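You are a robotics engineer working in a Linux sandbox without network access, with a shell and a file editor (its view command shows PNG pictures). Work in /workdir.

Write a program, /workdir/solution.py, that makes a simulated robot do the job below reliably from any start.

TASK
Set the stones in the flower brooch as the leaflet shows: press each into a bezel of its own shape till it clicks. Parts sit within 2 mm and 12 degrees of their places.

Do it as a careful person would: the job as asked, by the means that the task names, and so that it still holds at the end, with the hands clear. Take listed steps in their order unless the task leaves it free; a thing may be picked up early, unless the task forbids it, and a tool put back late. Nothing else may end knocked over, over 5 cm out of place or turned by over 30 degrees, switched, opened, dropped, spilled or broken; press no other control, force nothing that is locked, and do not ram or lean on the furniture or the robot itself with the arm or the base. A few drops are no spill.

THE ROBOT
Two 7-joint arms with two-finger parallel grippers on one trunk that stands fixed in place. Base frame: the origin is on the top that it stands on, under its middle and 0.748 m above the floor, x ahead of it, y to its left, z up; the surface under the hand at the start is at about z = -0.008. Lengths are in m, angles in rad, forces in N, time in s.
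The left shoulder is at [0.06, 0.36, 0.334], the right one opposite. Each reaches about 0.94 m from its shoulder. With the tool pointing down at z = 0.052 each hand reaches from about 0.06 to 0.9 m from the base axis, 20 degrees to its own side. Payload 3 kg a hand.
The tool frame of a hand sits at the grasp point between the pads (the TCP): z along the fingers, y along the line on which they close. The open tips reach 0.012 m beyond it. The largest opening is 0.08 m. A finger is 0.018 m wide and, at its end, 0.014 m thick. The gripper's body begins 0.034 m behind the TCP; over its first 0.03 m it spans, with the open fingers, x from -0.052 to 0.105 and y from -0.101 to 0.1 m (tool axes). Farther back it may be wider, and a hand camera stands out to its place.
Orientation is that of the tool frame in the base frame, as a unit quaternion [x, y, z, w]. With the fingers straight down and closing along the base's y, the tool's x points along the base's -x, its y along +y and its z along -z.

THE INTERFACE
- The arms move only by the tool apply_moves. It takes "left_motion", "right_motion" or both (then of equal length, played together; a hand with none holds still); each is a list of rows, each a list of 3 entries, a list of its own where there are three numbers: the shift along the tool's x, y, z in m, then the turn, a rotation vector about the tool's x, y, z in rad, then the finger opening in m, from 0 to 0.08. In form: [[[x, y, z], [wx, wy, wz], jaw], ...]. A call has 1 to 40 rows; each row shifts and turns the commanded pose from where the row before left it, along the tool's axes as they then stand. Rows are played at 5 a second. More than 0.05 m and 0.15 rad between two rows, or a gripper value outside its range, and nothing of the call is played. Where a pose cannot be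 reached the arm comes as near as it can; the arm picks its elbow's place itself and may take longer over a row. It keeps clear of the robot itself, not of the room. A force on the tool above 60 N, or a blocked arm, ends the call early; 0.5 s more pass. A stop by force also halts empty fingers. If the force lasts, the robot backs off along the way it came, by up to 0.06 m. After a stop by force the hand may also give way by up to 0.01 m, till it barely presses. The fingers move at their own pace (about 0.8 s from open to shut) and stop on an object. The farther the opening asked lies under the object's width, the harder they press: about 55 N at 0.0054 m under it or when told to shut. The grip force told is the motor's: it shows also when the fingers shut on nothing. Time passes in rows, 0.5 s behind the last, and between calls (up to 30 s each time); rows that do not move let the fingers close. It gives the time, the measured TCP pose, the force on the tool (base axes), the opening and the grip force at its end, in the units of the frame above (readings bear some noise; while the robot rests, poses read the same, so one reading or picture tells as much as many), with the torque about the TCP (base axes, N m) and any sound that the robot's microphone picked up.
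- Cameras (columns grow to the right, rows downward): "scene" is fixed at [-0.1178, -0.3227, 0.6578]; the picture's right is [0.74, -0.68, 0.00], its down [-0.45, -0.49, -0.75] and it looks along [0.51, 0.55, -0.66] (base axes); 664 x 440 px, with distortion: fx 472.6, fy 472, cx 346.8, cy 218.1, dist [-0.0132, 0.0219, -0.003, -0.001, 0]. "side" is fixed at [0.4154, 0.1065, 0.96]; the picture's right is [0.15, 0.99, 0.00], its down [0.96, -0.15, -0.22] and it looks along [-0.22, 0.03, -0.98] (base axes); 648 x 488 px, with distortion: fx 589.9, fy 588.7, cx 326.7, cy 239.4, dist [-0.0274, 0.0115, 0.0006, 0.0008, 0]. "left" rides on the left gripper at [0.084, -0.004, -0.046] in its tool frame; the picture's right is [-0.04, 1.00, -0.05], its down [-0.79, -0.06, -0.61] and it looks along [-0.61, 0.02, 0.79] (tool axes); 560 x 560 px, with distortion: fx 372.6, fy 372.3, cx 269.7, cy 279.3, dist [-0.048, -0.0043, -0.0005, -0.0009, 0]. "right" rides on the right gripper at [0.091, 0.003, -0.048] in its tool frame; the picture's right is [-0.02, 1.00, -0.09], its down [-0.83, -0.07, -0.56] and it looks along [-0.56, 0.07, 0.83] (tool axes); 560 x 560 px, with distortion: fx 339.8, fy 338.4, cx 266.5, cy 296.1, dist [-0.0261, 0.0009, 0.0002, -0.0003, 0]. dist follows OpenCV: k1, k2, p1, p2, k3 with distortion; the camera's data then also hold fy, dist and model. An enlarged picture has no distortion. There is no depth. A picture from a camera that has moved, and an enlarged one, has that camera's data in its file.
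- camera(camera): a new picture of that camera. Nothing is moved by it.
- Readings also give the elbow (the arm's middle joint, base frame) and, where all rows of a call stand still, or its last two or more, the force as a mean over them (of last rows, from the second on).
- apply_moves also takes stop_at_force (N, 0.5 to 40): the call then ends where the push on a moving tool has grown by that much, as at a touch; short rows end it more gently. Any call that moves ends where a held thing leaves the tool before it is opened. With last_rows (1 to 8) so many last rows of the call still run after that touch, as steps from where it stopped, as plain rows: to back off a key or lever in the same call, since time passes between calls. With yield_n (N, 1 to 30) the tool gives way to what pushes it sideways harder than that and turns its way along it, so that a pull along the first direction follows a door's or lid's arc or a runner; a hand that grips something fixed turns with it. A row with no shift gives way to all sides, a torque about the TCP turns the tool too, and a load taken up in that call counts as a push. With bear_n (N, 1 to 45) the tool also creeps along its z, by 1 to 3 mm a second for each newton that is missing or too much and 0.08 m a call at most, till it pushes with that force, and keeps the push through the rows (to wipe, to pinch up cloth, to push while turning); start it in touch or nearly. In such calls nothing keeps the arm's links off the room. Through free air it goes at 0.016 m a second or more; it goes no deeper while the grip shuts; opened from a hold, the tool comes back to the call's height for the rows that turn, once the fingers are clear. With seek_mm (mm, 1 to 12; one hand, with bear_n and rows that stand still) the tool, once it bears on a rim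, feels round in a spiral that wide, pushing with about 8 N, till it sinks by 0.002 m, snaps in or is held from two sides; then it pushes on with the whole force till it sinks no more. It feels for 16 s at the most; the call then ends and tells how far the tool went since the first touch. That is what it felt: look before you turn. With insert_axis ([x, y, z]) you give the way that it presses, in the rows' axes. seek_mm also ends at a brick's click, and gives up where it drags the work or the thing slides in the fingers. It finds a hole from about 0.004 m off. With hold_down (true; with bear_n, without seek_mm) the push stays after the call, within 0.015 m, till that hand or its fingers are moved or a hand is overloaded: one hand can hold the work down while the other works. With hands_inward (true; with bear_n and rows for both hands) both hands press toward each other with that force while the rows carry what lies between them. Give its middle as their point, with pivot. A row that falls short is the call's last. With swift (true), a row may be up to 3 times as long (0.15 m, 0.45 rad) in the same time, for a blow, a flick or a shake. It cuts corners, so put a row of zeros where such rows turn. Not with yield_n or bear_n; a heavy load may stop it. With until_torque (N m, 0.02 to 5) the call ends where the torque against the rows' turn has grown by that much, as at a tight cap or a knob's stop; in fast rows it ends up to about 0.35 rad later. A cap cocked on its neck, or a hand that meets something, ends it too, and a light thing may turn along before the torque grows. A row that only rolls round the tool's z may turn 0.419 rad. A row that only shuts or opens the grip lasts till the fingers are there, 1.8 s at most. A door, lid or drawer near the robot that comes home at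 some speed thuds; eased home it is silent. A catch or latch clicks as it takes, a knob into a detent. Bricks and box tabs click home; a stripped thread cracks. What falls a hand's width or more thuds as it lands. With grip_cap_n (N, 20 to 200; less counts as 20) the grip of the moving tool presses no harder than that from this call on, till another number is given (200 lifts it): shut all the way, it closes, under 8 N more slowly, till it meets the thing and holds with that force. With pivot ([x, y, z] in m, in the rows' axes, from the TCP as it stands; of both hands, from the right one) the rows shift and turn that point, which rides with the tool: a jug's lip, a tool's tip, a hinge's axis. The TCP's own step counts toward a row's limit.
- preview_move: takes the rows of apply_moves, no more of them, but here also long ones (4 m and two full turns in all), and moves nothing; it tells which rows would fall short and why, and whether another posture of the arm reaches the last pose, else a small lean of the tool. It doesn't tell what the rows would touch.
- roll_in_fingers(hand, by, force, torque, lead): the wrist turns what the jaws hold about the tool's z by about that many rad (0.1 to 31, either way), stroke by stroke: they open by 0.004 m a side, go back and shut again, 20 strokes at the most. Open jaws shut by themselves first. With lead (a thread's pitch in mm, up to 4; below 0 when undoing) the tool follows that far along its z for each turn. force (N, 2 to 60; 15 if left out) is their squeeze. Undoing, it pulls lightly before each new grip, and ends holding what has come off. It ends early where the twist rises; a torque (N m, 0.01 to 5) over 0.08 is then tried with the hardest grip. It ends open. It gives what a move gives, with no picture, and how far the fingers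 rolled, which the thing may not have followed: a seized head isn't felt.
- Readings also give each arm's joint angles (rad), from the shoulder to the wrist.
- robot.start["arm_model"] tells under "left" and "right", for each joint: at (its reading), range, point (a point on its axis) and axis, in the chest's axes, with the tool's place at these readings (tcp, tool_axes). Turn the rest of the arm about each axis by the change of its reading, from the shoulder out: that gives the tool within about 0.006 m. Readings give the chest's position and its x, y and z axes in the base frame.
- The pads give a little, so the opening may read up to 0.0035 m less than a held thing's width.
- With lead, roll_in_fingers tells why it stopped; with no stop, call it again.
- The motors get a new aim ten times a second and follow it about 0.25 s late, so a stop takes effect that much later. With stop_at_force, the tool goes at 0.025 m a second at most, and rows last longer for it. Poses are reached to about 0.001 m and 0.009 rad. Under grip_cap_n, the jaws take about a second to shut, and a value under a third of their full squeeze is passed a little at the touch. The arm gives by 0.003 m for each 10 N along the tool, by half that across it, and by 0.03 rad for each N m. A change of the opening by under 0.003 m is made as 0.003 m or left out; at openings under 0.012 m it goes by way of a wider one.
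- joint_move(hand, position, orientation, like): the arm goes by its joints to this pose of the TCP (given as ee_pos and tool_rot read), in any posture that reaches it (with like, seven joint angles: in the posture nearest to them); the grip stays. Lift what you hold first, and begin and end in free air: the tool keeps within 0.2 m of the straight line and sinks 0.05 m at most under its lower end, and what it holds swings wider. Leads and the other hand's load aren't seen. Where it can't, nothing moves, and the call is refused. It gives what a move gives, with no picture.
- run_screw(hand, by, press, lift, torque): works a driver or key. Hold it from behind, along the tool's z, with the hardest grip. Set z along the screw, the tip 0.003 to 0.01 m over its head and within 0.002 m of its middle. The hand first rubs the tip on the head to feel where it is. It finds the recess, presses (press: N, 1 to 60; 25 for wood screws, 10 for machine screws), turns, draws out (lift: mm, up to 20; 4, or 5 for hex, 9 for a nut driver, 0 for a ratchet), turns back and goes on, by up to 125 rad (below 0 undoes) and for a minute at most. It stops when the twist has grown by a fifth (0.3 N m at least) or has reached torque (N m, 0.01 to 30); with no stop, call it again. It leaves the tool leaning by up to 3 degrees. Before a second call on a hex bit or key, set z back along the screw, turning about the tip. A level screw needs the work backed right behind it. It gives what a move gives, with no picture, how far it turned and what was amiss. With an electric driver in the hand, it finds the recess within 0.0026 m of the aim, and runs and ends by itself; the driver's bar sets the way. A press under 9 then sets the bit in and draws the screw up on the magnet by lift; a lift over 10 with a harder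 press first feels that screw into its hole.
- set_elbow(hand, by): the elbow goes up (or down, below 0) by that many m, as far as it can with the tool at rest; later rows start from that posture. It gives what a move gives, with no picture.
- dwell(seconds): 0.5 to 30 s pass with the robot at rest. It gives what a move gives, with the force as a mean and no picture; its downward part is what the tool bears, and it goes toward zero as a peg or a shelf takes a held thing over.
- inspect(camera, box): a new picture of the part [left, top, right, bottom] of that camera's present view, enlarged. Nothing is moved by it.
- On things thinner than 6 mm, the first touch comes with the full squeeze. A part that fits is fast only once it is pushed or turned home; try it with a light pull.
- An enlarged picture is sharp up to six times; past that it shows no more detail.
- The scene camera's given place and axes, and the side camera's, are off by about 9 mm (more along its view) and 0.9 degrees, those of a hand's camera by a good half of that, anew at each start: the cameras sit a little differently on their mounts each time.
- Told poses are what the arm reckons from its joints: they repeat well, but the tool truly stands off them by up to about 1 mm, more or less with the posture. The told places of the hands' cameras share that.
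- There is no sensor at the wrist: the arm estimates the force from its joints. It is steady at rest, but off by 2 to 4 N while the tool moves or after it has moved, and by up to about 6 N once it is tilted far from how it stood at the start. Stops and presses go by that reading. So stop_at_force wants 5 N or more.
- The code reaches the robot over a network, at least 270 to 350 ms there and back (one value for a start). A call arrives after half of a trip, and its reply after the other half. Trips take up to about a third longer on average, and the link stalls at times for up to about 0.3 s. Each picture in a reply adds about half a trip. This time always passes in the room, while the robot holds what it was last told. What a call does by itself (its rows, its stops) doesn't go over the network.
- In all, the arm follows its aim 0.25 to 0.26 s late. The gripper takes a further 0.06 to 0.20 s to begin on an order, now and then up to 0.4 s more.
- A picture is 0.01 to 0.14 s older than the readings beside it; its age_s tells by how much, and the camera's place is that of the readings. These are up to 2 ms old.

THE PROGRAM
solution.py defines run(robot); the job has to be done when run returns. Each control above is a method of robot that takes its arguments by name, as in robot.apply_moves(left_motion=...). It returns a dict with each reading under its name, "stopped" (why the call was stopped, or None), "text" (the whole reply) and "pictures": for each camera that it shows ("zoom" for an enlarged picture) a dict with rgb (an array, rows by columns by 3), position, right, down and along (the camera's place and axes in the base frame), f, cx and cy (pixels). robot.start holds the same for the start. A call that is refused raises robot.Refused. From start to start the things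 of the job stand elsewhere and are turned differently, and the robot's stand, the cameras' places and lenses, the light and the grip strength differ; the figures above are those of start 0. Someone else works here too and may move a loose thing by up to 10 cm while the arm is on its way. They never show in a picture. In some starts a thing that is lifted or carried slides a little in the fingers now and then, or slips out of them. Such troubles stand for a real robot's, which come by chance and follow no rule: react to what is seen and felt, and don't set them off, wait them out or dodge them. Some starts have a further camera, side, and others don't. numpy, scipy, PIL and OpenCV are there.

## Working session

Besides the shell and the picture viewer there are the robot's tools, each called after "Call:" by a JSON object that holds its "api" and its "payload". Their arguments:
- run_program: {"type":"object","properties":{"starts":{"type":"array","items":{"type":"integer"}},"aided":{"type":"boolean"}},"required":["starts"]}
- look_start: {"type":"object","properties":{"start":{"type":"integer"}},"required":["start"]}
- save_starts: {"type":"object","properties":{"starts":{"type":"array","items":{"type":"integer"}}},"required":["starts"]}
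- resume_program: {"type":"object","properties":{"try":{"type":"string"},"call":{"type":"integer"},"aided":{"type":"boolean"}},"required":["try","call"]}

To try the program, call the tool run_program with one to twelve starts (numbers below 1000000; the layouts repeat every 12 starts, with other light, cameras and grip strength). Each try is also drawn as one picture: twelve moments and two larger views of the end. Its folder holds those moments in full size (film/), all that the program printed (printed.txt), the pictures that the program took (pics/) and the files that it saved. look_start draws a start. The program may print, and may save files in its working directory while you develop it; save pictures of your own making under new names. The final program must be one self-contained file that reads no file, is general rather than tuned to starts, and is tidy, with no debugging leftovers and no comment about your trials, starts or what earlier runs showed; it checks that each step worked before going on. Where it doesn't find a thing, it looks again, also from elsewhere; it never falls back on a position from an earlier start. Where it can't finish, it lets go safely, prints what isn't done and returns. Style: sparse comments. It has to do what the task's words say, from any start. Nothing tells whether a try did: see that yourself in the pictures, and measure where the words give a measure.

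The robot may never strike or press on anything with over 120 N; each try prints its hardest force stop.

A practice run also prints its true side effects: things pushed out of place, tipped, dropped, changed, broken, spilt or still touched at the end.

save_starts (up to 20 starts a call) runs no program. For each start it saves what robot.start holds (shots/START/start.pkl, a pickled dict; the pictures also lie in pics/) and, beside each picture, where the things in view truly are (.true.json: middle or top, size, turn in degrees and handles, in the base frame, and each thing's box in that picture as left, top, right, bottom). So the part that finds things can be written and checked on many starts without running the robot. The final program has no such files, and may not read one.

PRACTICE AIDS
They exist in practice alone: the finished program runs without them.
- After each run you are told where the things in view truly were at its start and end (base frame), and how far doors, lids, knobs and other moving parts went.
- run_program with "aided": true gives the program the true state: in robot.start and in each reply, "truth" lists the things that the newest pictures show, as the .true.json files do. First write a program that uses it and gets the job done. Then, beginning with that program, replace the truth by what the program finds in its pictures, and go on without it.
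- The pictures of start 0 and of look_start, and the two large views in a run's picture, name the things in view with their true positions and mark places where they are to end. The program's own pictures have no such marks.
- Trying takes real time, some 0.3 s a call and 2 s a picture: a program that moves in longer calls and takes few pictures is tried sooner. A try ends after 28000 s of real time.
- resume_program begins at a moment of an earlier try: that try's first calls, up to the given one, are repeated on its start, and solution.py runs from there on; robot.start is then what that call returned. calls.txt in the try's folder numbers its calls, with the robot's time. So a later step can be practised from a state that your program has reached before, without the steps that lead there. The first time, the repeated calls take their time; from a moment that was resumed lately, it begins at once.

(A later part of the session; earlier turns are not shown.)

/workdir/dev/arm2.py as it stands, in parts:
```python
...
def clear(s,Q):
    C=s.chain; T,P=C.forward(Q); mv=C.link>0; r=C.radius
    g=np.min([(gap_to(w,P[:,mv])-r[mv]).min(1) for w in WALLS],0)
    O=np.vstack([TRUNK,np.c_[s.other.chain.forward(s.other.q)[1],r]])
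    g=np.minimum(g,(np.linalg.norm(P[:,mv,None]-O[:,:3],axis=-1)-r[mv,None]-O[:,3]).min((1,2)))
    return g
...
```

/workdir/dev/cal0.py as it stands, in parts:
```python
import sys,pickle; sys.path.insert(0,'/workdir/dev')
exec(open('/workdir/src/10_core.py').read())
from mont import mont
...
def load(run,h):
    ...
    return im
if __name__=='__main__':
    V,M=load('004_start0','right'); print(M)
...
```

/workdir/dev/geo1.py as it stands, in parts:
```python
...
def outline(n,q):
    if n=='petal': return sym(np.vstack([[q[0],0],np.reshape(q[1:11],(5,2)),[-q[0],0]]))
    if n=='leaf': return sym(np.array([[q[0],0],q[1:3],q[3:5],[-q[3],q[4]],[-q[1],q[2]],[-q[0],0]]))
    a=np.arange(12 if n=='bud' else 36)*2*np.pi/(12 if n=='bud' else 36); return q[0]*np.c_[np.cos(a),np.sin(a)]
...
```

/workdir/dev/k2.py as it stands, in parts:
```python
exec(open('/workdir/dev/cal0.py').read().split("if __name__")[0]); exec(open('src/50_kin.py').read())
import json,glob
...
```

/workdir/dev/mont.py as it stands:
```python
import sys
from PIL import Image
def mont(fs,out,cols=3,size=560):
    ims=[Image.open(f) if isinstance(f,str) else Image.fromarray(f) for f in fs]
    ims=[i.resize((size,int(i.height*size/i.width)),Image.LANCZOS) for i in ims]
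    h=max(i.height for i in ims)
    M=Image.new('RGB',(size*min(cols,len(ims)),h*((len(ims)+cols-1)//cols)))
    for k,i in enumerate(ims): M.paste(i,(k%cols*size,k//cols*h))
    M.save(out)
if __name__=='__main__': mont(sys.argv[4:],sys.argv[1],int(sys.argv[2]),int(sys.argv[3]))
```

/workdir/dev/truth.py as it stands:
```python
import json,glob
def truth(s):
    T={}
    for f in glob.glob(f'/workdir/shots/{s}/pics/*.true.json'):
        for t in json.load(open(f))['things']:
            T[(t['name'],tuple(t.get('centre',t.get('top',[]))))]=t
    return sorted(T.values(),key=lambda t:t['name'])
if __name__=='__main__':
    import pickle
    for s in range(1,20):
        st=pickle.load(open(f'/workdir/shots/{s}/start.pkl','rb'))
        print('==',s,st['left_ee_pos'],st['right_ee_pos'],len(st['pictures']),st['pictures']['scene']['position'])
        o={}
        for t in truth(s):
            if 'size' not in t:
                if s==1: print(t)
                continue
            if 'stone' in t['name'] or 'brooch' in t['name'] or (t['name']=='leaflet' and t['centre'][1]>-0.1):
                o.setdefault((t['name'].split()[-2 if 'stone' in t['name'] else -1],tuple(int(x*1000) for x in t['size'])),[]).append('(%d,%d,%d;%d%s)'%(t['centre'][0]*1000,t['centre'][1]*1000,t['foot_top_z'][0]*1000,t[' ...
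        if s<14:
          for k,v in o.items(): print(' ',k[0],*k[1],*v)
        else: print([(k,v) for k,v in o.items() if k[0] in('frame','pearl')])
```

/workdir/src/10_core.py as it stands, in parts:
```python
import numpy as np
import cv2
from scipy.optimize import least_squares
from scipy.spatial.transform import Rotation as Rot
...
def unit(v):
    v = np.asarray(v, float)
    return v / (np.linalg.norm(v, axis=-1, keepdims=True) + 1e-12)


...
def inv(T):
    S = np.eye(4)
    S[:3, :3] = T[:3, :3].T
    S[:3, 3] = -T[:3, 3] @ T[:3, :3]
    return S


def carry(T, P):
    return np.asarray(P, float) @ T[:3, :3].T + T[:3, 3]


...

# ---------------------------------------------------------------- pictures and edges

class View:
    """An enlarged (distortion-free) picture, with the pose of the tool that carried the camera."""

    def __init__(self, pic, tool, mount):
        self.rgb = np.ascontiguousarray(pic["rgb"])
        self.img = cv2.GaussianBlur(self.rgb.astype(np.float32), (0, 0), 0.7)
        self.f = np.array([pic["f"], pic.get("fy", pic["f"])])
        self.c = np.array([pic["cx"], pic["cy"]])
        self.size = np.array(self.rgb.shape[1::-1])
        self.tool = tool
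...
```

Call:
{"api": "run_program", "payload": {"starts": [24,26,28,30,31,32,33,34], "aided": true}}

```text
start 24: the program ran to its end; ended at 56 s after 51 calls; force stops 0; side effects: none; picture: runs/009_start24/film.png
truly, at the start (base frame, m): blue petal stone middle [0.447, 0.024, -0.003], turned -119.0 degrees; blue petal stone middle [0.103, 0.241, -0.003], turned -159.0 degrees; blue petal stone middle [0.351, -0.029, 0.009], turned -164.0 degrees; blue petal stone middle [0.418, 0.073, -0.003], turned -164.0 degrees; blue petal stone middle [0.349, 0.188, 0.009], turned 92.0 degrees; green leaf stone middle [0.356, 0.083, 0.009], turned -124.0 degrees; green leaf stone middle [0.365, 0.276, 0.009], turned -146.0 degrees; pink bud stone middle [0.218, 0.045, 0.009], turned 146.0 degrees; pink bud stone middle [0.107, -0.045, -0.003], turned -47.0 degrees; brooch pearl middle [0.215, 0.204, 0.011], turned -60.0 degrees; leaflet middle [0.579, 0.139, 0.127], turned -87.0 degrees; leaflet middle [0.648, -0.316, 0.127], turned -81.0 degrees; pink tiara crystal middle [0.389, -0.178, 0.008], turned -46.0 degrees; brooch frame middle [0.278, 0.115, 0.018], turned -86.0 degrees; black project board middle [0.299, 0.117, 0.005], turned -86.0 degrees; green tiara crystal middle [0.393, -0.226, 0.008], turned -66.0 degrees
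truly, at the end (base frame, m): blue petal stone middle [0.447, 0.024, -0.003], turned -119.0 degrees; blue petal stone middle [0.103, 0.241, -0.003], turned -159.0 degrees; blue petal stone middle [0.351, -0.029, 0.009], turned -164.0 degrees; blue petal stone middle [0.418, 0.073, -0.003], turned -164.0 degrees; blue petal stone middle [0.349, 0.188, 0.009], turned 92.0 degrees; green leaf stone middle [0.356, 0.083, 0.009], turned -124.0 degrees; green leaf stone middle [0.365, 0.276, 0.009], turned -146.0 degrees; pink bud stone middle [0.218, 0.045, 0.009], turned 146.0 degrees; pink bud stone middle [0.107, -0.045, -0.003], turned -47.0 degrees; brooch pearl middle [0.215, 0.204, 0.011], turned -60.0 degrees; leaflet middle [0.648, -0.316, 0.127], turned -81.0 degrees; purple cloth middle [0.423, 0.726, 0.015], its own corners [[0.414, 0.737, -0.008], [0.392, 0.629, 0.004], [0.386, 0.68, 0.048], [0.488, 0.845, -0.008]], 26% lying open; green tiara crystal middle [0.393, -0.226, 0.008], turned -66.0 degrees; pink tiara crystal middle [0.389, -0.178, 0.008], turned -46.0 degrees; round tiara pearl middle [0.349, -0.23, 0.009], turned -86.0 degrees; round tiara pearl middle [0.303, -0.189, 0.009], turned -86.0 degrees

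start 26: the program ran to its end; ended at 58 s after 51 calls; force stops 0; side effects: none; picture: runs/009_start26/film.png
truly, at the start (base frame, m): blue petal stone middle [0.23, 0.081, 0.012], turned 5.0 degrees; blue petal stone middle [0.365, 0.25, 0.012], turned -140.0 degrees; blue petal stone middle [0.396, 0.046, 0.012], turned 40.0 degrees; blue petal stone middle [0.173, 0.034, 0.0], turned 23.0 degrees; blue petal stone middle [0.403, 0.24, 0.012], turned 159.0 degrees; green leaf stone middle [0.078, 0.103, 0.0], turned -107.0 degrees; green leaf stone middle [0.37, 0.164, 0.012], turned -169.0 degrees; pink bud stone middle [0.065, 0.209, 0.0], turned 35.0 degrees; pink bud stone middle [0.163, 0.188, 0.0], turned -154.0 degrees; brooch pearl middle [0.33, 0.387, 0.001], turned 2.0 degrees; leaflet middle [0.632, 0.162, 0.125], turned -85.0 degrees; pink tiara crystal middle [0.393, -0.138, 0.011], turned -38.0 degrees; green tiara crystal middle [0.403, -0.184, 0.011], turned -58.0 degrees; leaflet middle [0.656, -0.285, 0.125], turned -78.0 degrees; purple cloth middle [0.433, 0.727, 0.018], its own corners [[0.423, 0.737, -0.005], [0.403, 0.629, 0.007], [0.395, 0.681, 0.051], [0.497, 0.846, -0.005]], 26% lying open; round tiara pearl middle [0.361, -0.194, 0.012], turned -78.0 degrees
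truly, at the end (base frame, m): blue petal stone middle [0.23, 0.081, 0.012], turned 5.0 degrees; blue petal stone middle [0.365, 0.25, 0.012], turned -140.0 degrees; blue petal stone middle [0.396, 0.046, 0.012], turned 40.0 degrees; blue petal stone middle [0.173, 0.034, 0.0], turned 23.0 degrees; blue petal stone middle [0.403, 0.24, 0.012], turned 159.0 degrees; green leaf stone middle [0.078, 0.103, 0.0], turned -107.0 degrees; green leaf stone middle [0.37, 0.164, 0.012], turned -169.0 degrees; pink bud stone middle [0.065, 0.209, 0.0], turned 35.0 degrees; pink bud stone middle [0.163, 0.188, 0.0], turned -154.0 degrees; brooch pearl middle [0.33, 0.387, 0.001], turned 2.0 degrees; leaflet middle [0.656, -0.285, 0.125], turned -78.0 degrees; green tiara crystal middle [0.403, -0.184, 0.011], turned -58.0 degrees; purple cloth middle [0.433, 0.727, 0.018], its own corners [[0.423, 0.737, -0.005], [0.403, 0.629, 0.007], [0.395, 0.681, 0.051], [0.497, 0.846, -0.005]], 26% lying open; pink tiara crystal middle [0.393, -0.138, 0.011], turned -38.0 degrees; round tiara pearl middle [0.361, -0.194, 0.012], turned -78.0 degrees; green tiara crystal middle [0.314, -0.204, 0.011], turned -38.0 degrees

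start 28: the program ran to its end; ended at 53 s after 51 calls; force stops 0; side effects: none; picture: runs/009_start28/film.png
truly, at the start (base frame, m): blue petal stone middle [0.186, 0.172, -0.003], turned -63.0 degrees; blue petal stone middle [0.431, 0.159, 0.01], turned 98.0 degrees; blue petal stone middle [0.491, -0.101, -0.003], turned -33.0 degrees; blue petal stone middle [0.164, 0.009, -0.003], turned 55.0 degrees; blue petal stone middle [0.411, -0.039, 0.01], turned 114.0 degrees; green leaf stone middle [0.475, 0.161, -0.003], turned -113.0 degrees; green leaf stone middle [0.189, 0.093, -0.003], turned -68.0 degrees; pink bud stone middle [0.452, 0.023, -0.003], turned -115.0 degrees; pink bud stone middle [0.425, 0.117, 0.01], turned 26.0 degrees; brooch pearl middle [0.421, 0.248, 0.011], turned -137.0 degrees; leaflet middle [0.606, 0.185, 0.121], turned -96.0 degrees; leaflet middle [0.599, -0.361, 0.121], turned -95.0 degrees; brooch frame middle [0.315, 0.124, 0.019], turned -98.0 degrees; black project board middle [0.336, 0.123, 0.005], turned -98.0 degrees; pink tiara crystal middle [0.369, -0.158, 0.008], turned -62.0 degrees; green tiara crystal middle [0.359, -0.207, 0.008], turned -82.0 degrees
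truly, at the end (base frame, m): blue petal stone middle [0.186, 0.172, -0.003], turned -63.0 degrees; blue petal stone middle [0.431, 0.159, 0.01], turned 98.0 degrees; blue petal stone middle [0.491, -0.101, -0.003], turned -33.0 degrees; blue petal stone middle [0.164, 0.009, -0.003], turned 55.0 degrees; blue petal stone middle [0.411, -0.039, 0.01], turned 114.0 degrees; green leaf stone middle [0.475, 0.161, -0.003], turned -113.0 degrees; green leaf stone middle [0.189, 0.093, -0.003], turned -68.0 degrees; pink bud stone middle [0.452, 0.023, -0.003], turned -115.0 degrees; pink bud stone middle [0.425, 0.117, 0.01], turned 26.0 degrees; brooch pearl middle [0.421, 0.248, 0.011], turned -137.0 degrees; leaflet middle [0.599, -0.361, 0.121], turned -95.0 degrees; pink tiara crystal middle [0.369, -0.158, 0.008], turned -62.0 degrees; green tiara crystal middle [0.359, -0.207, 0.008], turned -82.0 degrees; round tiara pearl middle [0.314, -0.198, 0.01], turned -102.0 degrees

start 30: the program ran to its end; ended at 51 s after 50 calls; force stops 0; side effects: none; picture: runs/009_start30/film.png
truly, at the start (base frame, m): blue petal stone middle [0.491, 0.199, -0.002], turned -37.0 degrees; blue petal stone middle [0.196, 0.34, -0.002], turned 137.0 degrees; blue petal stone middle [0.25, 0.181, 0.009], turned -164.0 degrees; blue petal stone middle [0.429, 0.366, 0.009], turned -143.0 degrees; blue petal stone middle [0.479, 0.125, -0.002], turned -8.0 degrees; green leaf stone middle [0.493, 0.244, -0.002], turned -9.0 degrees; green leaf stone middle [0.362, 0.164, 0.009], turned 44.0 degrees; pink bud stone middle [0.178, 0.2, -0.002], turned 160.0 degrees; pink bud stone middle [0.088, 0.153, -0.002], turned 80.0 degrees; brooch pearl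 middle [0.488, 0.295, -0.001], turned -37.0 degrees; brooch frame middle [0.319, 0.265, 0.018], turned -92.0 degrees; black project board middle [0.338, 0.265, 0.005], turned -92.0 degrees; leaflet middle [0.653, 0.286, 0.128], turned -96.0 degrees; pink tiara crystal middle [0.335, -0.008, 0.009], turned -43.0 degrees; green tiara crystal middle [0.341, -0.057, 0.009], turned -63.0 degrees; round tiara pearl middle [0.296, -0.063, 0.01], turned -83.0 degrees
truly, at the end (base frame, m): blue petal stone middle [0.491, 0.199, -0.002], turned -37.0 degrees; blue petal stone middle [0.196, 0.34, -0.002], turned 137.0 degrees; blue petal stone middle [0.25, 0.181, 0.009], turned -164.0 degrees; blue petal stone middle [0.429, 0.366, 0.009], turned -143.0 degrees; blue petal stone middle [0.479, 0.125, -0.002], turned -8.0 degrees; green leaf stone middle [0.493, 0.244, -0.002], turned -9.0 degrees; green leaf stone middle [0.362, 0.164, 0.009], turned 44.0 degrees; pink bud stone middle [0.178, 0.2, -0.002], turned 160.0 degrees; pink bud stone middle [0.088, 0.153, -0.002], turned 80.0 degrees; brooch pearl middle [0.488, 0.295, -0.001], turned -37.0 degrees; leaflet middle [0.636, -0.202, 0.128], turned -90.0 degrees; large blue tiara crystal middle [0.376, -0.295, 0.01], turned -23.0 degrees
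REFUSED it found no way there; nothing moved

start 31: the program ran to its end; ended at 52 s after 51 calls; force stops 0; side effects: none; picture: runs/009_start31/film.png
truly, at the start (base frame, m): blue petal stone middle [0.096, 0.111, 0.002], turned -175.0 degrees; blue petal stone middle [0.017, 0.148, 0.002], turned 80.0 degrees; blue petal stone middle [0.354, 0.056, 0.014], turned -157.0 degrees; blue petal stone middle [0.291, 0.275, 0.002], turned -6.0 degrees; blue petal stone middle [0.11, 0.157, 0.002], turned -89.0 degrees; green leaf stone middle [0.387, 0.016, 0.014], turned 9.0 degrees; green leaf stone middle [0.368, 0.14, 0.014], turned 85.0 degrees; pink bud stone middle [0.462, 0.231, 0.002], turned -4.0 degrees; pink bud stone middle [0.357, -0.068, 0.014], turned -82.0 degrees; brooch pearl middle [0.151, 0.125, 0.003], turned 140.0 degrees; leaflet middle [0.611, 0.101, 0.129], turned -86.0 degrees; pink tiara crystal middle [0.446, -0.233, 0.014], turned -70.0 degrees; leaflet middle [0.631, -0.336, 0.129], turned -89.0 degrees; purple cloth middle [0.453, 0.703, 0.02], its own corners [[0.444, 0.714, -0.002], [0.417, 0.608, 0.009], [0.413, 0.66, 0.053], [0.525, 0.818, -0.002]], 26% lying open; round tiara pearl middle [0.36, -0.206, 0.015], turned -110.0 degrees; green tiara crystal middle [0.429, -0.28, 0.014], turned -90.0 degrees
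truly, at the end (base frame, m): blue petal stone middle [0.096, 0.111, 0.002], turned -175.0 degrees; blue petal stone middle [0.017, 0.148, 0.002], turned 80.0 degrees; blue petal stone middle [0.354, 0.056, 0.014], turned -157.0 degrees; blue petal stone middle [0.291, 0.275, 0.002], turned -6.0 degrees; blue petal stone middle [0.11, 0.157, 0.002], turned -89.0 degrees; green leaf stone middle [0.387, 0.016, 0.014], turned 9.0 degrees; green leaf stone middle [0.368, 0.14, 0.014], turned 85.0 degrees; pink bud stone middle [0.462, 0.231, 0.002], turned -4.0 degrees; pink bud stone middle [0.357, -0.068, 0.014], turned -82.0 degrees; brooch pearl middle [0.151, 0.125, 0.003], turned 140.0 degrees; leaflet middle [0.631, -0.336, 0.129], turned -89.0 degrees; pink tiara crystal middle [0.446, -0.233, 0.014], turned -70.0 degrees; purple cloth middle [0.453, 0.703, 0.02], its own corners [[0.444, 0.714, -0.002], [0.417, 0.608, 0.009], [0.413, 0.66, 0.053], [0.525, 0.818, -0.002]], 26% lying open; green tiara crystal middle [0.429, -0.28, 0.014], turned -90.0 degrees; round tiara pearl middle [0.386, -0.264, 0.015], turned -110.0 degrees; round tiara pearl middle [0.36, -0.206, 0.015], turned -110.0 degrees

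start 32: the program ran to its end; ended at 54 s after 51 calls; force stops 0; side effects: none; picture: runs/009_start32/film.png
truly, at the start (base frame, m): blue petal stone middle [0.354, 0.114, 0.017], turned -46.0 degrees; blue petal stone middle [0.293, 0.285, 0.017], turned -175.0 degrees; blue petal stone middle [0.32, 0.214, 0.017], turned 53.0 degrees; blue petal stone middle [0.187, -0.059, 0.017], turned 148.0 degrees; blue petal stone middle [0.087, 0.197, 0.005], turned 107.0 degrees; green leaf stone middle [0.168, 0.124, 0.017], turned -42.0 degrees; green leaf stone middle [0.225, -0.037, 0.017], turned 110.0 degrees; pink bud stone middle [0.098, 0.063, 0.005], turned -43.0 degrees; pink bud stone middle [0.265, -0.089, 0.005], turned 166.0 degrees; brooch pearl middle [0.305, 0.04, 0.018], turned -55.0 degrees; leaflet middle [0.55, 0.17, 0.128], turned -88.0 degrees; pink tiara crystal middle [0.309, -0.143, 0.016], turned -53.0 degrees
truly, at the end (base frame, m): blue petal stone middle [0.354, 0.114, 0.017], turned -46.0 degrees; blue petal stone middle [0.293, 0.285, 0.017], turned -175.0 degrees; blue petal stone middle [0.32, 0.214, 0.017], turned 53.0 degrees; blue petal stone middle [0.187, -0.059, 0.017], turned 148.0 degrees; blue petal stone middle [0.087, 0.197, 0.005], turned 107.0 degrees; green leaf stone middle [0.168, 0.124, 0.017], turned -42.0 degrees; green leaf stone middle [0.225, -0.037, 0.017], turned 110.0 degrees; pink bud stone middle [0.098, 0.063, 0.005], turned -43.0 degrees; pink bud stone middle [0.265, -0.089, 0.005], turned 166.0 degrees; brooch pearl middle [0.305, 0.04, 0.018], turned -55.0 degrees; leaflet middle [0.565, -0.355, 0.128], turned -94.0 degrees; purple cloth middle [0.462, 0.72, 0.023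], its own corners [[0.453, 0.731, 0.0], [0.419, 0.627, 0.012], [0.418, 0.679, 0.056], [0.541, 0.83, 0.0]], 26% lying open; green tiara crystal middle [0.307, -0.191, 0.016], turned -73.0 degrees; pink tiara crystal middle [0.309, -0.143, 0.016], turned -53.0 degrees

start 33: the program ran to its end; ended at 49 s after 51 calls; force stops 0; side effects: none; picture: runs/009_start33/film.png
truly, at the start (base frame, m): blue petal stone middle [0.379, 0.054, 0.014], turned 122.0 degrees; blue petal stone middle [0.49, 0.163, 0.001], turned 46.0 degrees; blue petal stone middle [0.466, 0.067, 0.001], turned 26.0 degrees; blue petal stone middle [0.424, 0.008, 0.014], turned 76.0 degrees; blue petal stone middle [0.328, 0.209, 0.014], turned 9.0 degrees; green leaf stone middle [0.484, 0.12, 0.001], turned 136.0 degrees; green leaf stone middle [0.193, 0.255, 0.001], turned 17.0 degrees; pink bud stone middle [0.393, 0.0, 0.014], turned 41.0 degrees; pink bud stone middle [0.397, 0.148, 0.014], turned 22.0 degrees; brooch pearl middle [0.458, 0.259, 0.016], turned 168.0 degrees; leaflet middle [0.622, 0.094, 0.131], turned -99.0 degrees; pink tiara crystal middle [0.368, -0.157, 0.012], turned -58.0 degrees; purple cloth middle [0.587, 0.692, 0.019], its own corners [[0.58, 0.704, -0.004], [0.537, 0.603, 0.008], [0.541, 0.655, 0.052], [0.674, 0.796, -0.004]], 26% lying open; brooch frame middle [0.319, 0.105, 0.023], turned -98.0 degrees; black project board middle [0.34, 0.104, 0.01], turned -98.0 degrees; leaflet middle [0.575, -0.367, 0.131], turned -91.0 degrees
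truly, at the end (base frame, m): blue petal stone middle [0.379, 0.054, 0.014], turned 122.0 degrees; blue petal stone middle [0.49, 0.163, 0.001], turned 46.0 degrees; blue petal stone middle [0.466, 0.067, 0.001], turned 26.0 degrees; blue petal stone middle [0.424, 0.008, 0.014], turned 76.0 degrees; blue petal stone middle [0.328, 0.209, 0.014], turned 9.0 degrees; green leaf stone middle [0.484, 0.12, 0.001], turned 136.0 degrees; green leaf stone middle [0.193, 0.255, 0.001], turned 17.0 degrees; pink bud stone middle [0.393, 0.0, 0.014], turned 41.0 degrees; pink bud stone middle [0.397, 0.148, 0.014], turned 22.0 degrees; brooch pearl middle [0.458, 0.259, 0.016], turned 168.0 degrees; leaflet middle [0.575, -0.367, 0.131], turned -91.0 degrees; green tiara crystal middle [0.362, -0.204, 0.012], turned -78.0 degrees; pink tiara crystal middle [0.368, -0.157, 0.012], turned -58.0 degrees; round tiara pearl middle [0.319, -0.199, 0.013], turned -98.0 degrees

start 34: the program ran to its end; ended at 44 s after 48 calls; force stops 0; side effects: none; picture: runs/009_start34/film.png
truly, at the start (base frame, m): blue petal stone middle [0.28, 0.397, 0.01], turned 148.0 degrees; blue petal stone middle [0.392, 0.561, -0.002], turned -68.0 degrees; blue petal stone middle [0.344, 0.147, 0.01], turned -32.0 degrees; blue petal stone middle [0.459, 0.334, 0.01], turned 103.0 degrees; blue petal stone middle [0.263, 0.235, 0.01], turned 91.0 degrees; green leaf stone middle [0.405, 0.471, 0.01], turned 75.0 degrees; green leaf stone middle [0.182, 0.158, -0.002], turned 109.0 degrees; pink bud stone middle [0.381, 0.395, 0.01], turned 159.0 degrees; pink bud stone middle [0.484, 0.188, -0.002], turned 3.0 degrees; brooch pearl middle [0.273, 0.334,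 0.011], turned -177.0 degrees; leaflet middle [0.569, -0.153, 0.129], turned -108.0 degrees; pink tiara crystal middle [0.376, 0.051, 0.01], turned -62.0 degrees; leaflet middle [0.706, 0.336, 0.129], turned -102.0 degrees; green tiara crystal middle [0.366, 0.002, 0.01], turned -82.0 degrees; brooch frame middle [0.338, 0.306, 0.018], turned -104.0 degrees; black project board middle [0.357, 0.303, 0.006], turned -104.0 degrees
truly, at the end (base frame, m): blue petal stone middle [0.28, 0.397, 0.01], turned 148.0 degrees; blue petal stone middle [0.392, 0.561, -0.002], turned -68.0 degrees; blue petal stone middle [0.344, 0.147, 0.01], turned -32.0 degrees; blue petal stone middle [0.459, 0.334, 0.01], turned 103.0 degrees; blue petal stone middle [0.263, 0.235, 0.01], turned 91.0 degrees; green leaf stone middle [0.405, 0.471, 0.01], turned 75.0 degrees; green leaf stone middle [0.182, 0.158, -0.002], turned 109.0 degrees; pink bud stone middle [0.381, 0.395, 0.01], turned 159.0 degrees; pink bud stone middle [0.484, 0.188, -0.002], turned 3.0 degrees; brooch pearl middle [0.273, 0.334, 0.011], turned -177.0 degrees; leaflet middle [0.569, -0.153, 0.129], turned -108.0 degrees; large blue tiara crystal middle [0.318, -0.236, 0.011], turned -42.0 degrees
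no posture 0
REFUSED it found no way there; nothing moved
```

```bash
cd /workdir; python3 - <<'E'
import sys,glob,pickle; sys.path.insert(0,'dev')
from mont import mont
rs=sorted(glob.glob('runs/00[89]_*'),key=lambda r:r[-2:])
mont([[l for l in pickle.load(open(r+'/log.pkl','rb')) if l[0]=='over'][0][2]['rgb'] for r in rs],'tmp/a.png',4,440)
E
```

```text
(no output)
```

View /workdir/tmp/a.png

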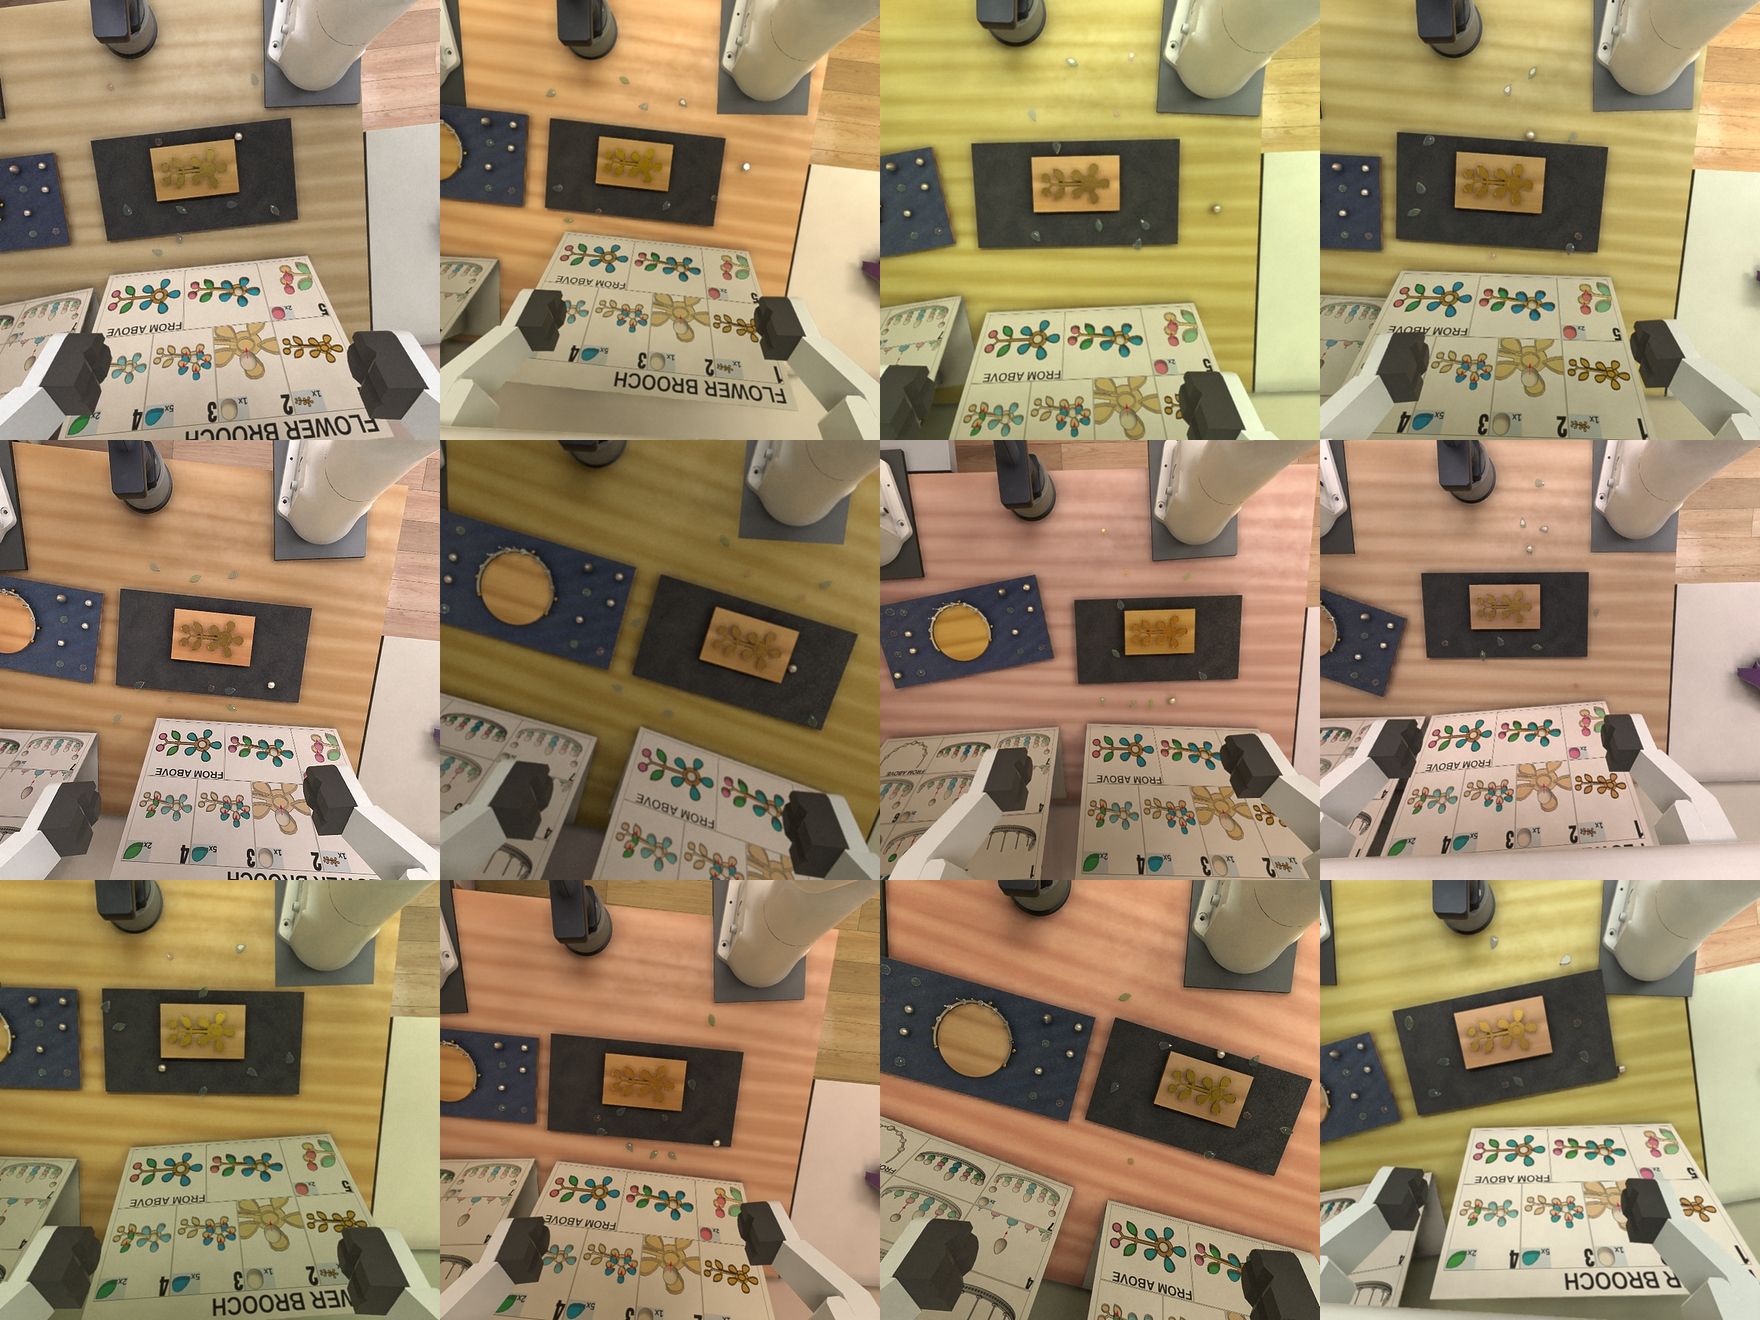

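```bash
cd /workdir; python3 - <<'E'
s=open('src/10_core.py').read()
i=s.index('# ---------------------------------------------------------------- pictures and edges')
open('src/10_core.py','w').write(s[:i].rstrip()+'\n')
open('dev/old_view.py','w').write(s[i:])
E
sed -i 's/^import numpy as np/from functools import cached_property\n\nimport cv2\nimport numpy as np/; 0,/^import cv2$/!{/^import cv2$/d}' src/10_core.py; python3 - <<'E'
s=open('/workdir/src/10_core.py').read().replace("import numpy as np\nimport cv2\n","import numpy as np\n"); open('/workdir/src/10_core.py','w').write(s); print(s[:200])
E
cat > src/30_view.py <<'E'


# ---------------------------------------------------------------- pictures and edges

def blur(img, sigma):
    return cv2.GaussianBlur(img, (0, 0), sigma)


def disc(radius):
    return cv2.getStructuringElement(cv2.MORPH_ELLIPSE, (2 * int(radius) + 1,) * 2)


class View:
    """An enlarged (distortion-free) picture, with the pose of the tool that carried the camera."""

    def __init__(self, pic, tool, mount):
        self.rgb = np.ascontiguousarray(pic["rgb"])
        self.img = blur(self.rgb.astype(np.float32), 0.7)
        self.f = np.array([pic["f"], pic.get("fy", pic["f"])])
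        self.c = np.array([pic["cx"], pic["cy"]])
        self.size = np.array(self.rgb.shape[1::-1])
        self.tool = tool
        self.cam = tool @ mount
        self.clear = np.ones(self.rgb.shape[:2], np.uint8)

    @property
    def eye(self):
        return self.cam[:3, 3]

    def pixels(self, Q):
        return Q[..., :2] / np.maximum(Q[..., 2:], 5e-3) * self.f + self.c

    def project(self, P):
        return self.pixels(carry(inv(self.cam), P))

    def on_plane(self, uv, z):
        xy = (np.asarray(uv, float) - self.c) / self.f
        d = xy @ self.cam[:3, :2].T + self.cam[:3, 2]
        return self.eye + d * (z - self.eye[2]) / np.minimum(d[..., 2:], -0.02)

    def px_per_m(self, P):
        return self.f[0] / ((P - self.eye) @ self.cam[:3, 2])

    def sees(self, uv, margin=3):
        ok = np.all((uv > margin) & (uv < self.size - 1 - margin), -1)
        ij = np.clip(np.round(uv), 0, self.size - 1).astype(int)
        return ok & (self.clear[ij[..., 1], ij[..., 0]] > 0)

    def paint(self, mask, P, value):
        cv2.fillConvexPoly(mask, cv2.convexHull(np.clip(self.project(P), -2e4, 2e4).round().astype(np.int32)), value)

    def hide(self, P):
        self.paint(self.clear, P, 0)

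    def sample(self, uv, img=None):
        uv = uv.astype(np.float32)
        return cv2.remap(self.img if img is None else img, uv[..., 0], uv[..., 1], cv2.INTER_LINEAR,
                         borderMode=cv2.BORDER_REPLICATE)

    @cached_property
    def grain(self):
        step = cv2.Sobel(self.img - blur(self.img, 2.5), -1, 1, 0)[::3, ::3] / 4
        return float(np.median(np.linalg.norm(step, axis=2))) + 0.2

    @cached_property
    def field(self):
        """Direction of sharp edges, as its second and fourth harmonics; about zero on smooth or grainy ground."""
        fine = self.img - blur(self.img, 2.5)
        g = (cv2.Sobel(fine, -1, 1, 0) + 1j * cv2.Sobel(fine, -1, 0, 1)) / 4
        z = (g * g).sum(2)
        size = np.abs(z) + 1e-6
        z = z / size
        weight = size / (size + (3 * self.grain) ** 2) * self.clear
        return (np.dstack([z.real, z.imag, (z * z).real, (z * z).imag]) * weight[..., None]).astype(np.float32)

    def edges(self, Q, D):
        """Pixels and picture normals of edge points Q with directions D (camera frame)."""
        uv = self.pixels(Q)
        return uv, unit(self.pixels(Q + 1e-4 * D) - uv)[:, ::-1] * [1, -1]

    def snap(self, uv, normal, reach):
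        """Offset to the best sharp edge along each normal, and its strength against the grain."""
        k = np.arange(-reach - 4, reach + 5)
        line = uv[:, None] + k[None, :, None] * normal[:, None]
        side = normal[:, None, ::-1] * [1, -1]
        profile = sum(self.sample(line + s * side) for s in (-2, -1, 0, 1, 2)) / 5
        step = (profile[:, 2:] - profile[:, :-2]) / self.grain
        size = np.linalg.norm(step, axis=2)
        a, b, c = size[:, 2:-4], size[:, 3:-3], size[:, 4:-2]
        sharp = np.clip(b - ((step[:, :-6] + step[:, 6:]) * unit(step[:, 3:-3])).sum(2) / 2, 0, b) * (b >= a) * (b > c)
        j = (sharp ** 2 / (sharp ** 2 + 9) * np.exp(-0.6 * (k[4:-4] / reach) ** 2)).argmax(1)
        i = np.arange(len(uv))
        a, b, c = a[i, j], b[i, j], c[i, j]
        return j - reach + np.clip(0.5 * (c - a) / (2 * b - a - c + 1e-6), -0.5, 0.5), sharp[i, j]


class Matcher:
    """Slides outlines over a coarse copy of a view's edge field."""

    def __init__(self, view, cell, radius):
        self.cell = max(1, int(round(cell)))
        self.r = int(np.ceil(radius / self.cell))
        coarse = blur(view.field, 0.7 * self.cell)[::self.cell, ::self.cell] * self.cell
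        self.last = np.array(coarse.shape[1::-1]) + 2 * self.r - 1
        padded = np.pad(coarse, ((2 * self.r,) * 2, (2 * self.r,) * 2, (0, 0)))
        self.windows = np.lib.stride_tricks.sliding_window_view(padded, (2 * self.r + 1,) * 2, (0, 1))

    def best(self, uv, normal):
        ij = np.clip(np.round(uv / self.cell).astype(int) + self.r, 0, self.last)
        z = (normal[:, 0] + 1j * normal[:, 1]) ** 2
        code = np.column_stack([z.real, z.imag, (z * z).real, (z * z).imag]).astype(np.float32)
        score = np.tensordot(code, self.windows[ij[:, 1], ij[:, 0]], 2) / len(uv)
        row, col = np.unravel_index(score.argmax(), score.shape)
        return float(score[row, col]), (np.array([col, row]) - self.r) * self.cell


def fit_edges(views, outline, place, sigma, reaches, start=None):
    """Fits parameters (with prior spread sigma about zero) so that model edges lie on picture edges.

    place(x, view) gives the model's pose in the camera, outline(pose, view) its edge points and directions.
    Returns the parameters and the share of the visible edge that was found in its place."""
    sigma = np.asarray(sigma, float)
    x = np.zeros(len(sigma)) if start is None else np.array(start, float)

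    def observe(reach):
        found, visible = [], 0
        for view in views:
            T = place(x, view)
            P, D = outline(T, view)
            uv, normal = view.edges(carry(T, P), D @ T[:3, :3].T)
            seen = view.sees(uv)
            visible += max(seen.sum(), 0.5 * len(uv))
            if seen.any():
                P, uv, normal = P[seen], uv[seen], normal[seen]
                offset, strength = view.snap(uv, normal, reach)
                ok = strength > 1.5
                found.append((view, P[ok], (uv + offset[:, None] * normal)[ok], normal[ok]))
        return found, visible

    def misfit(y, found):
        return np.concatenate([[]] + [((v.pixels(carry(place(y, v), P)) - uv) * n).sum(1) for v, P, uv, n in found])

    for reach in reaches:
        found, _ = observe(max(2, int(round(reach))))
        width = max(0.5, reach / 4)
        r = misfit(x, found)
        J = np.column_stack([(misfit(x + d, found) - r) * 1e3 for d in np.diag(sigma) * 1e-3])
        move = np.zeros(len(x))
        for _ in range(6):
            weight = 0.25 / (width ** 2 + (r + J @ move) ** 2)
            move = -np.linalg.solve(J.T * weight @ J + np.eye(len(x)), J.T @ (weight * r) + x / sigma)
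        x = x + move * sigma
    found, visible = observe(2)
    return x, float((np.abs(misfit(x, found)) < 0.8).sum() / max(visible, 1))
E
cat > dev/lib.py <<'E'
import sys,pickle,glob,time; sys.path.insert(0,'/workdir/dev')
for f in sorted(glob.glob('/workdir/src/*.py')): exec(compile(open(f).read(),f,'exec'))
_s=open('/workdir/dev/cal0.py').read(); exec(_s[_s.index('from mont'):_s.index("if __name__")])
def edge_normals(v,Q,D): return v.edges(Q,D)
def snap(v,uv,n,r): return v.snap(uv,n,r)
from truth import truth
RUNS=sorted([r.split('/')[-1] for r in glob.glob('/workdir/runs/00[89]_*')],key=lambda r:r[-2:])
def dots(im,uv,col=(255,0,0)):
    for p in uv: cv2.circle(im,tuple(np.clip(p*16,-1e5,1e5).astype(int)),12,col,-1,cv2.LINE_AA,4)
    return im
E
python3 - <<'E'
exec(open('dev/lib.py').read())
ims=[];b=[]
for r,k in ((0,7),(5,1),(6,1),(2,4)):
    V,M=load(RUNS[r],'right'); v=[v for v in V if v.tag=='tile'][k]; print(v.grain,v.size)
    ims.append(v.rgb); b.append((np.linalg.norm(blur(v.field,1)[...,:2],axis=2)*255).astype(np.uint8))
mont(ims+b,'tmp/a.png',4,480)
E
```

```text
from functools import cached_property

import cv2
import numpy as np
from scipy.optimize import least_squares
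from scipy.spatial.transform import Rotation as Rot

MM = 1e-3
UP = np.array([0.0, 0.0, 1.
2.060269665718079 [560 560]
1.59153254032135 [560 560]
1.1281176328659057 [560 560]
1.6224520921707153 [560 560]
```

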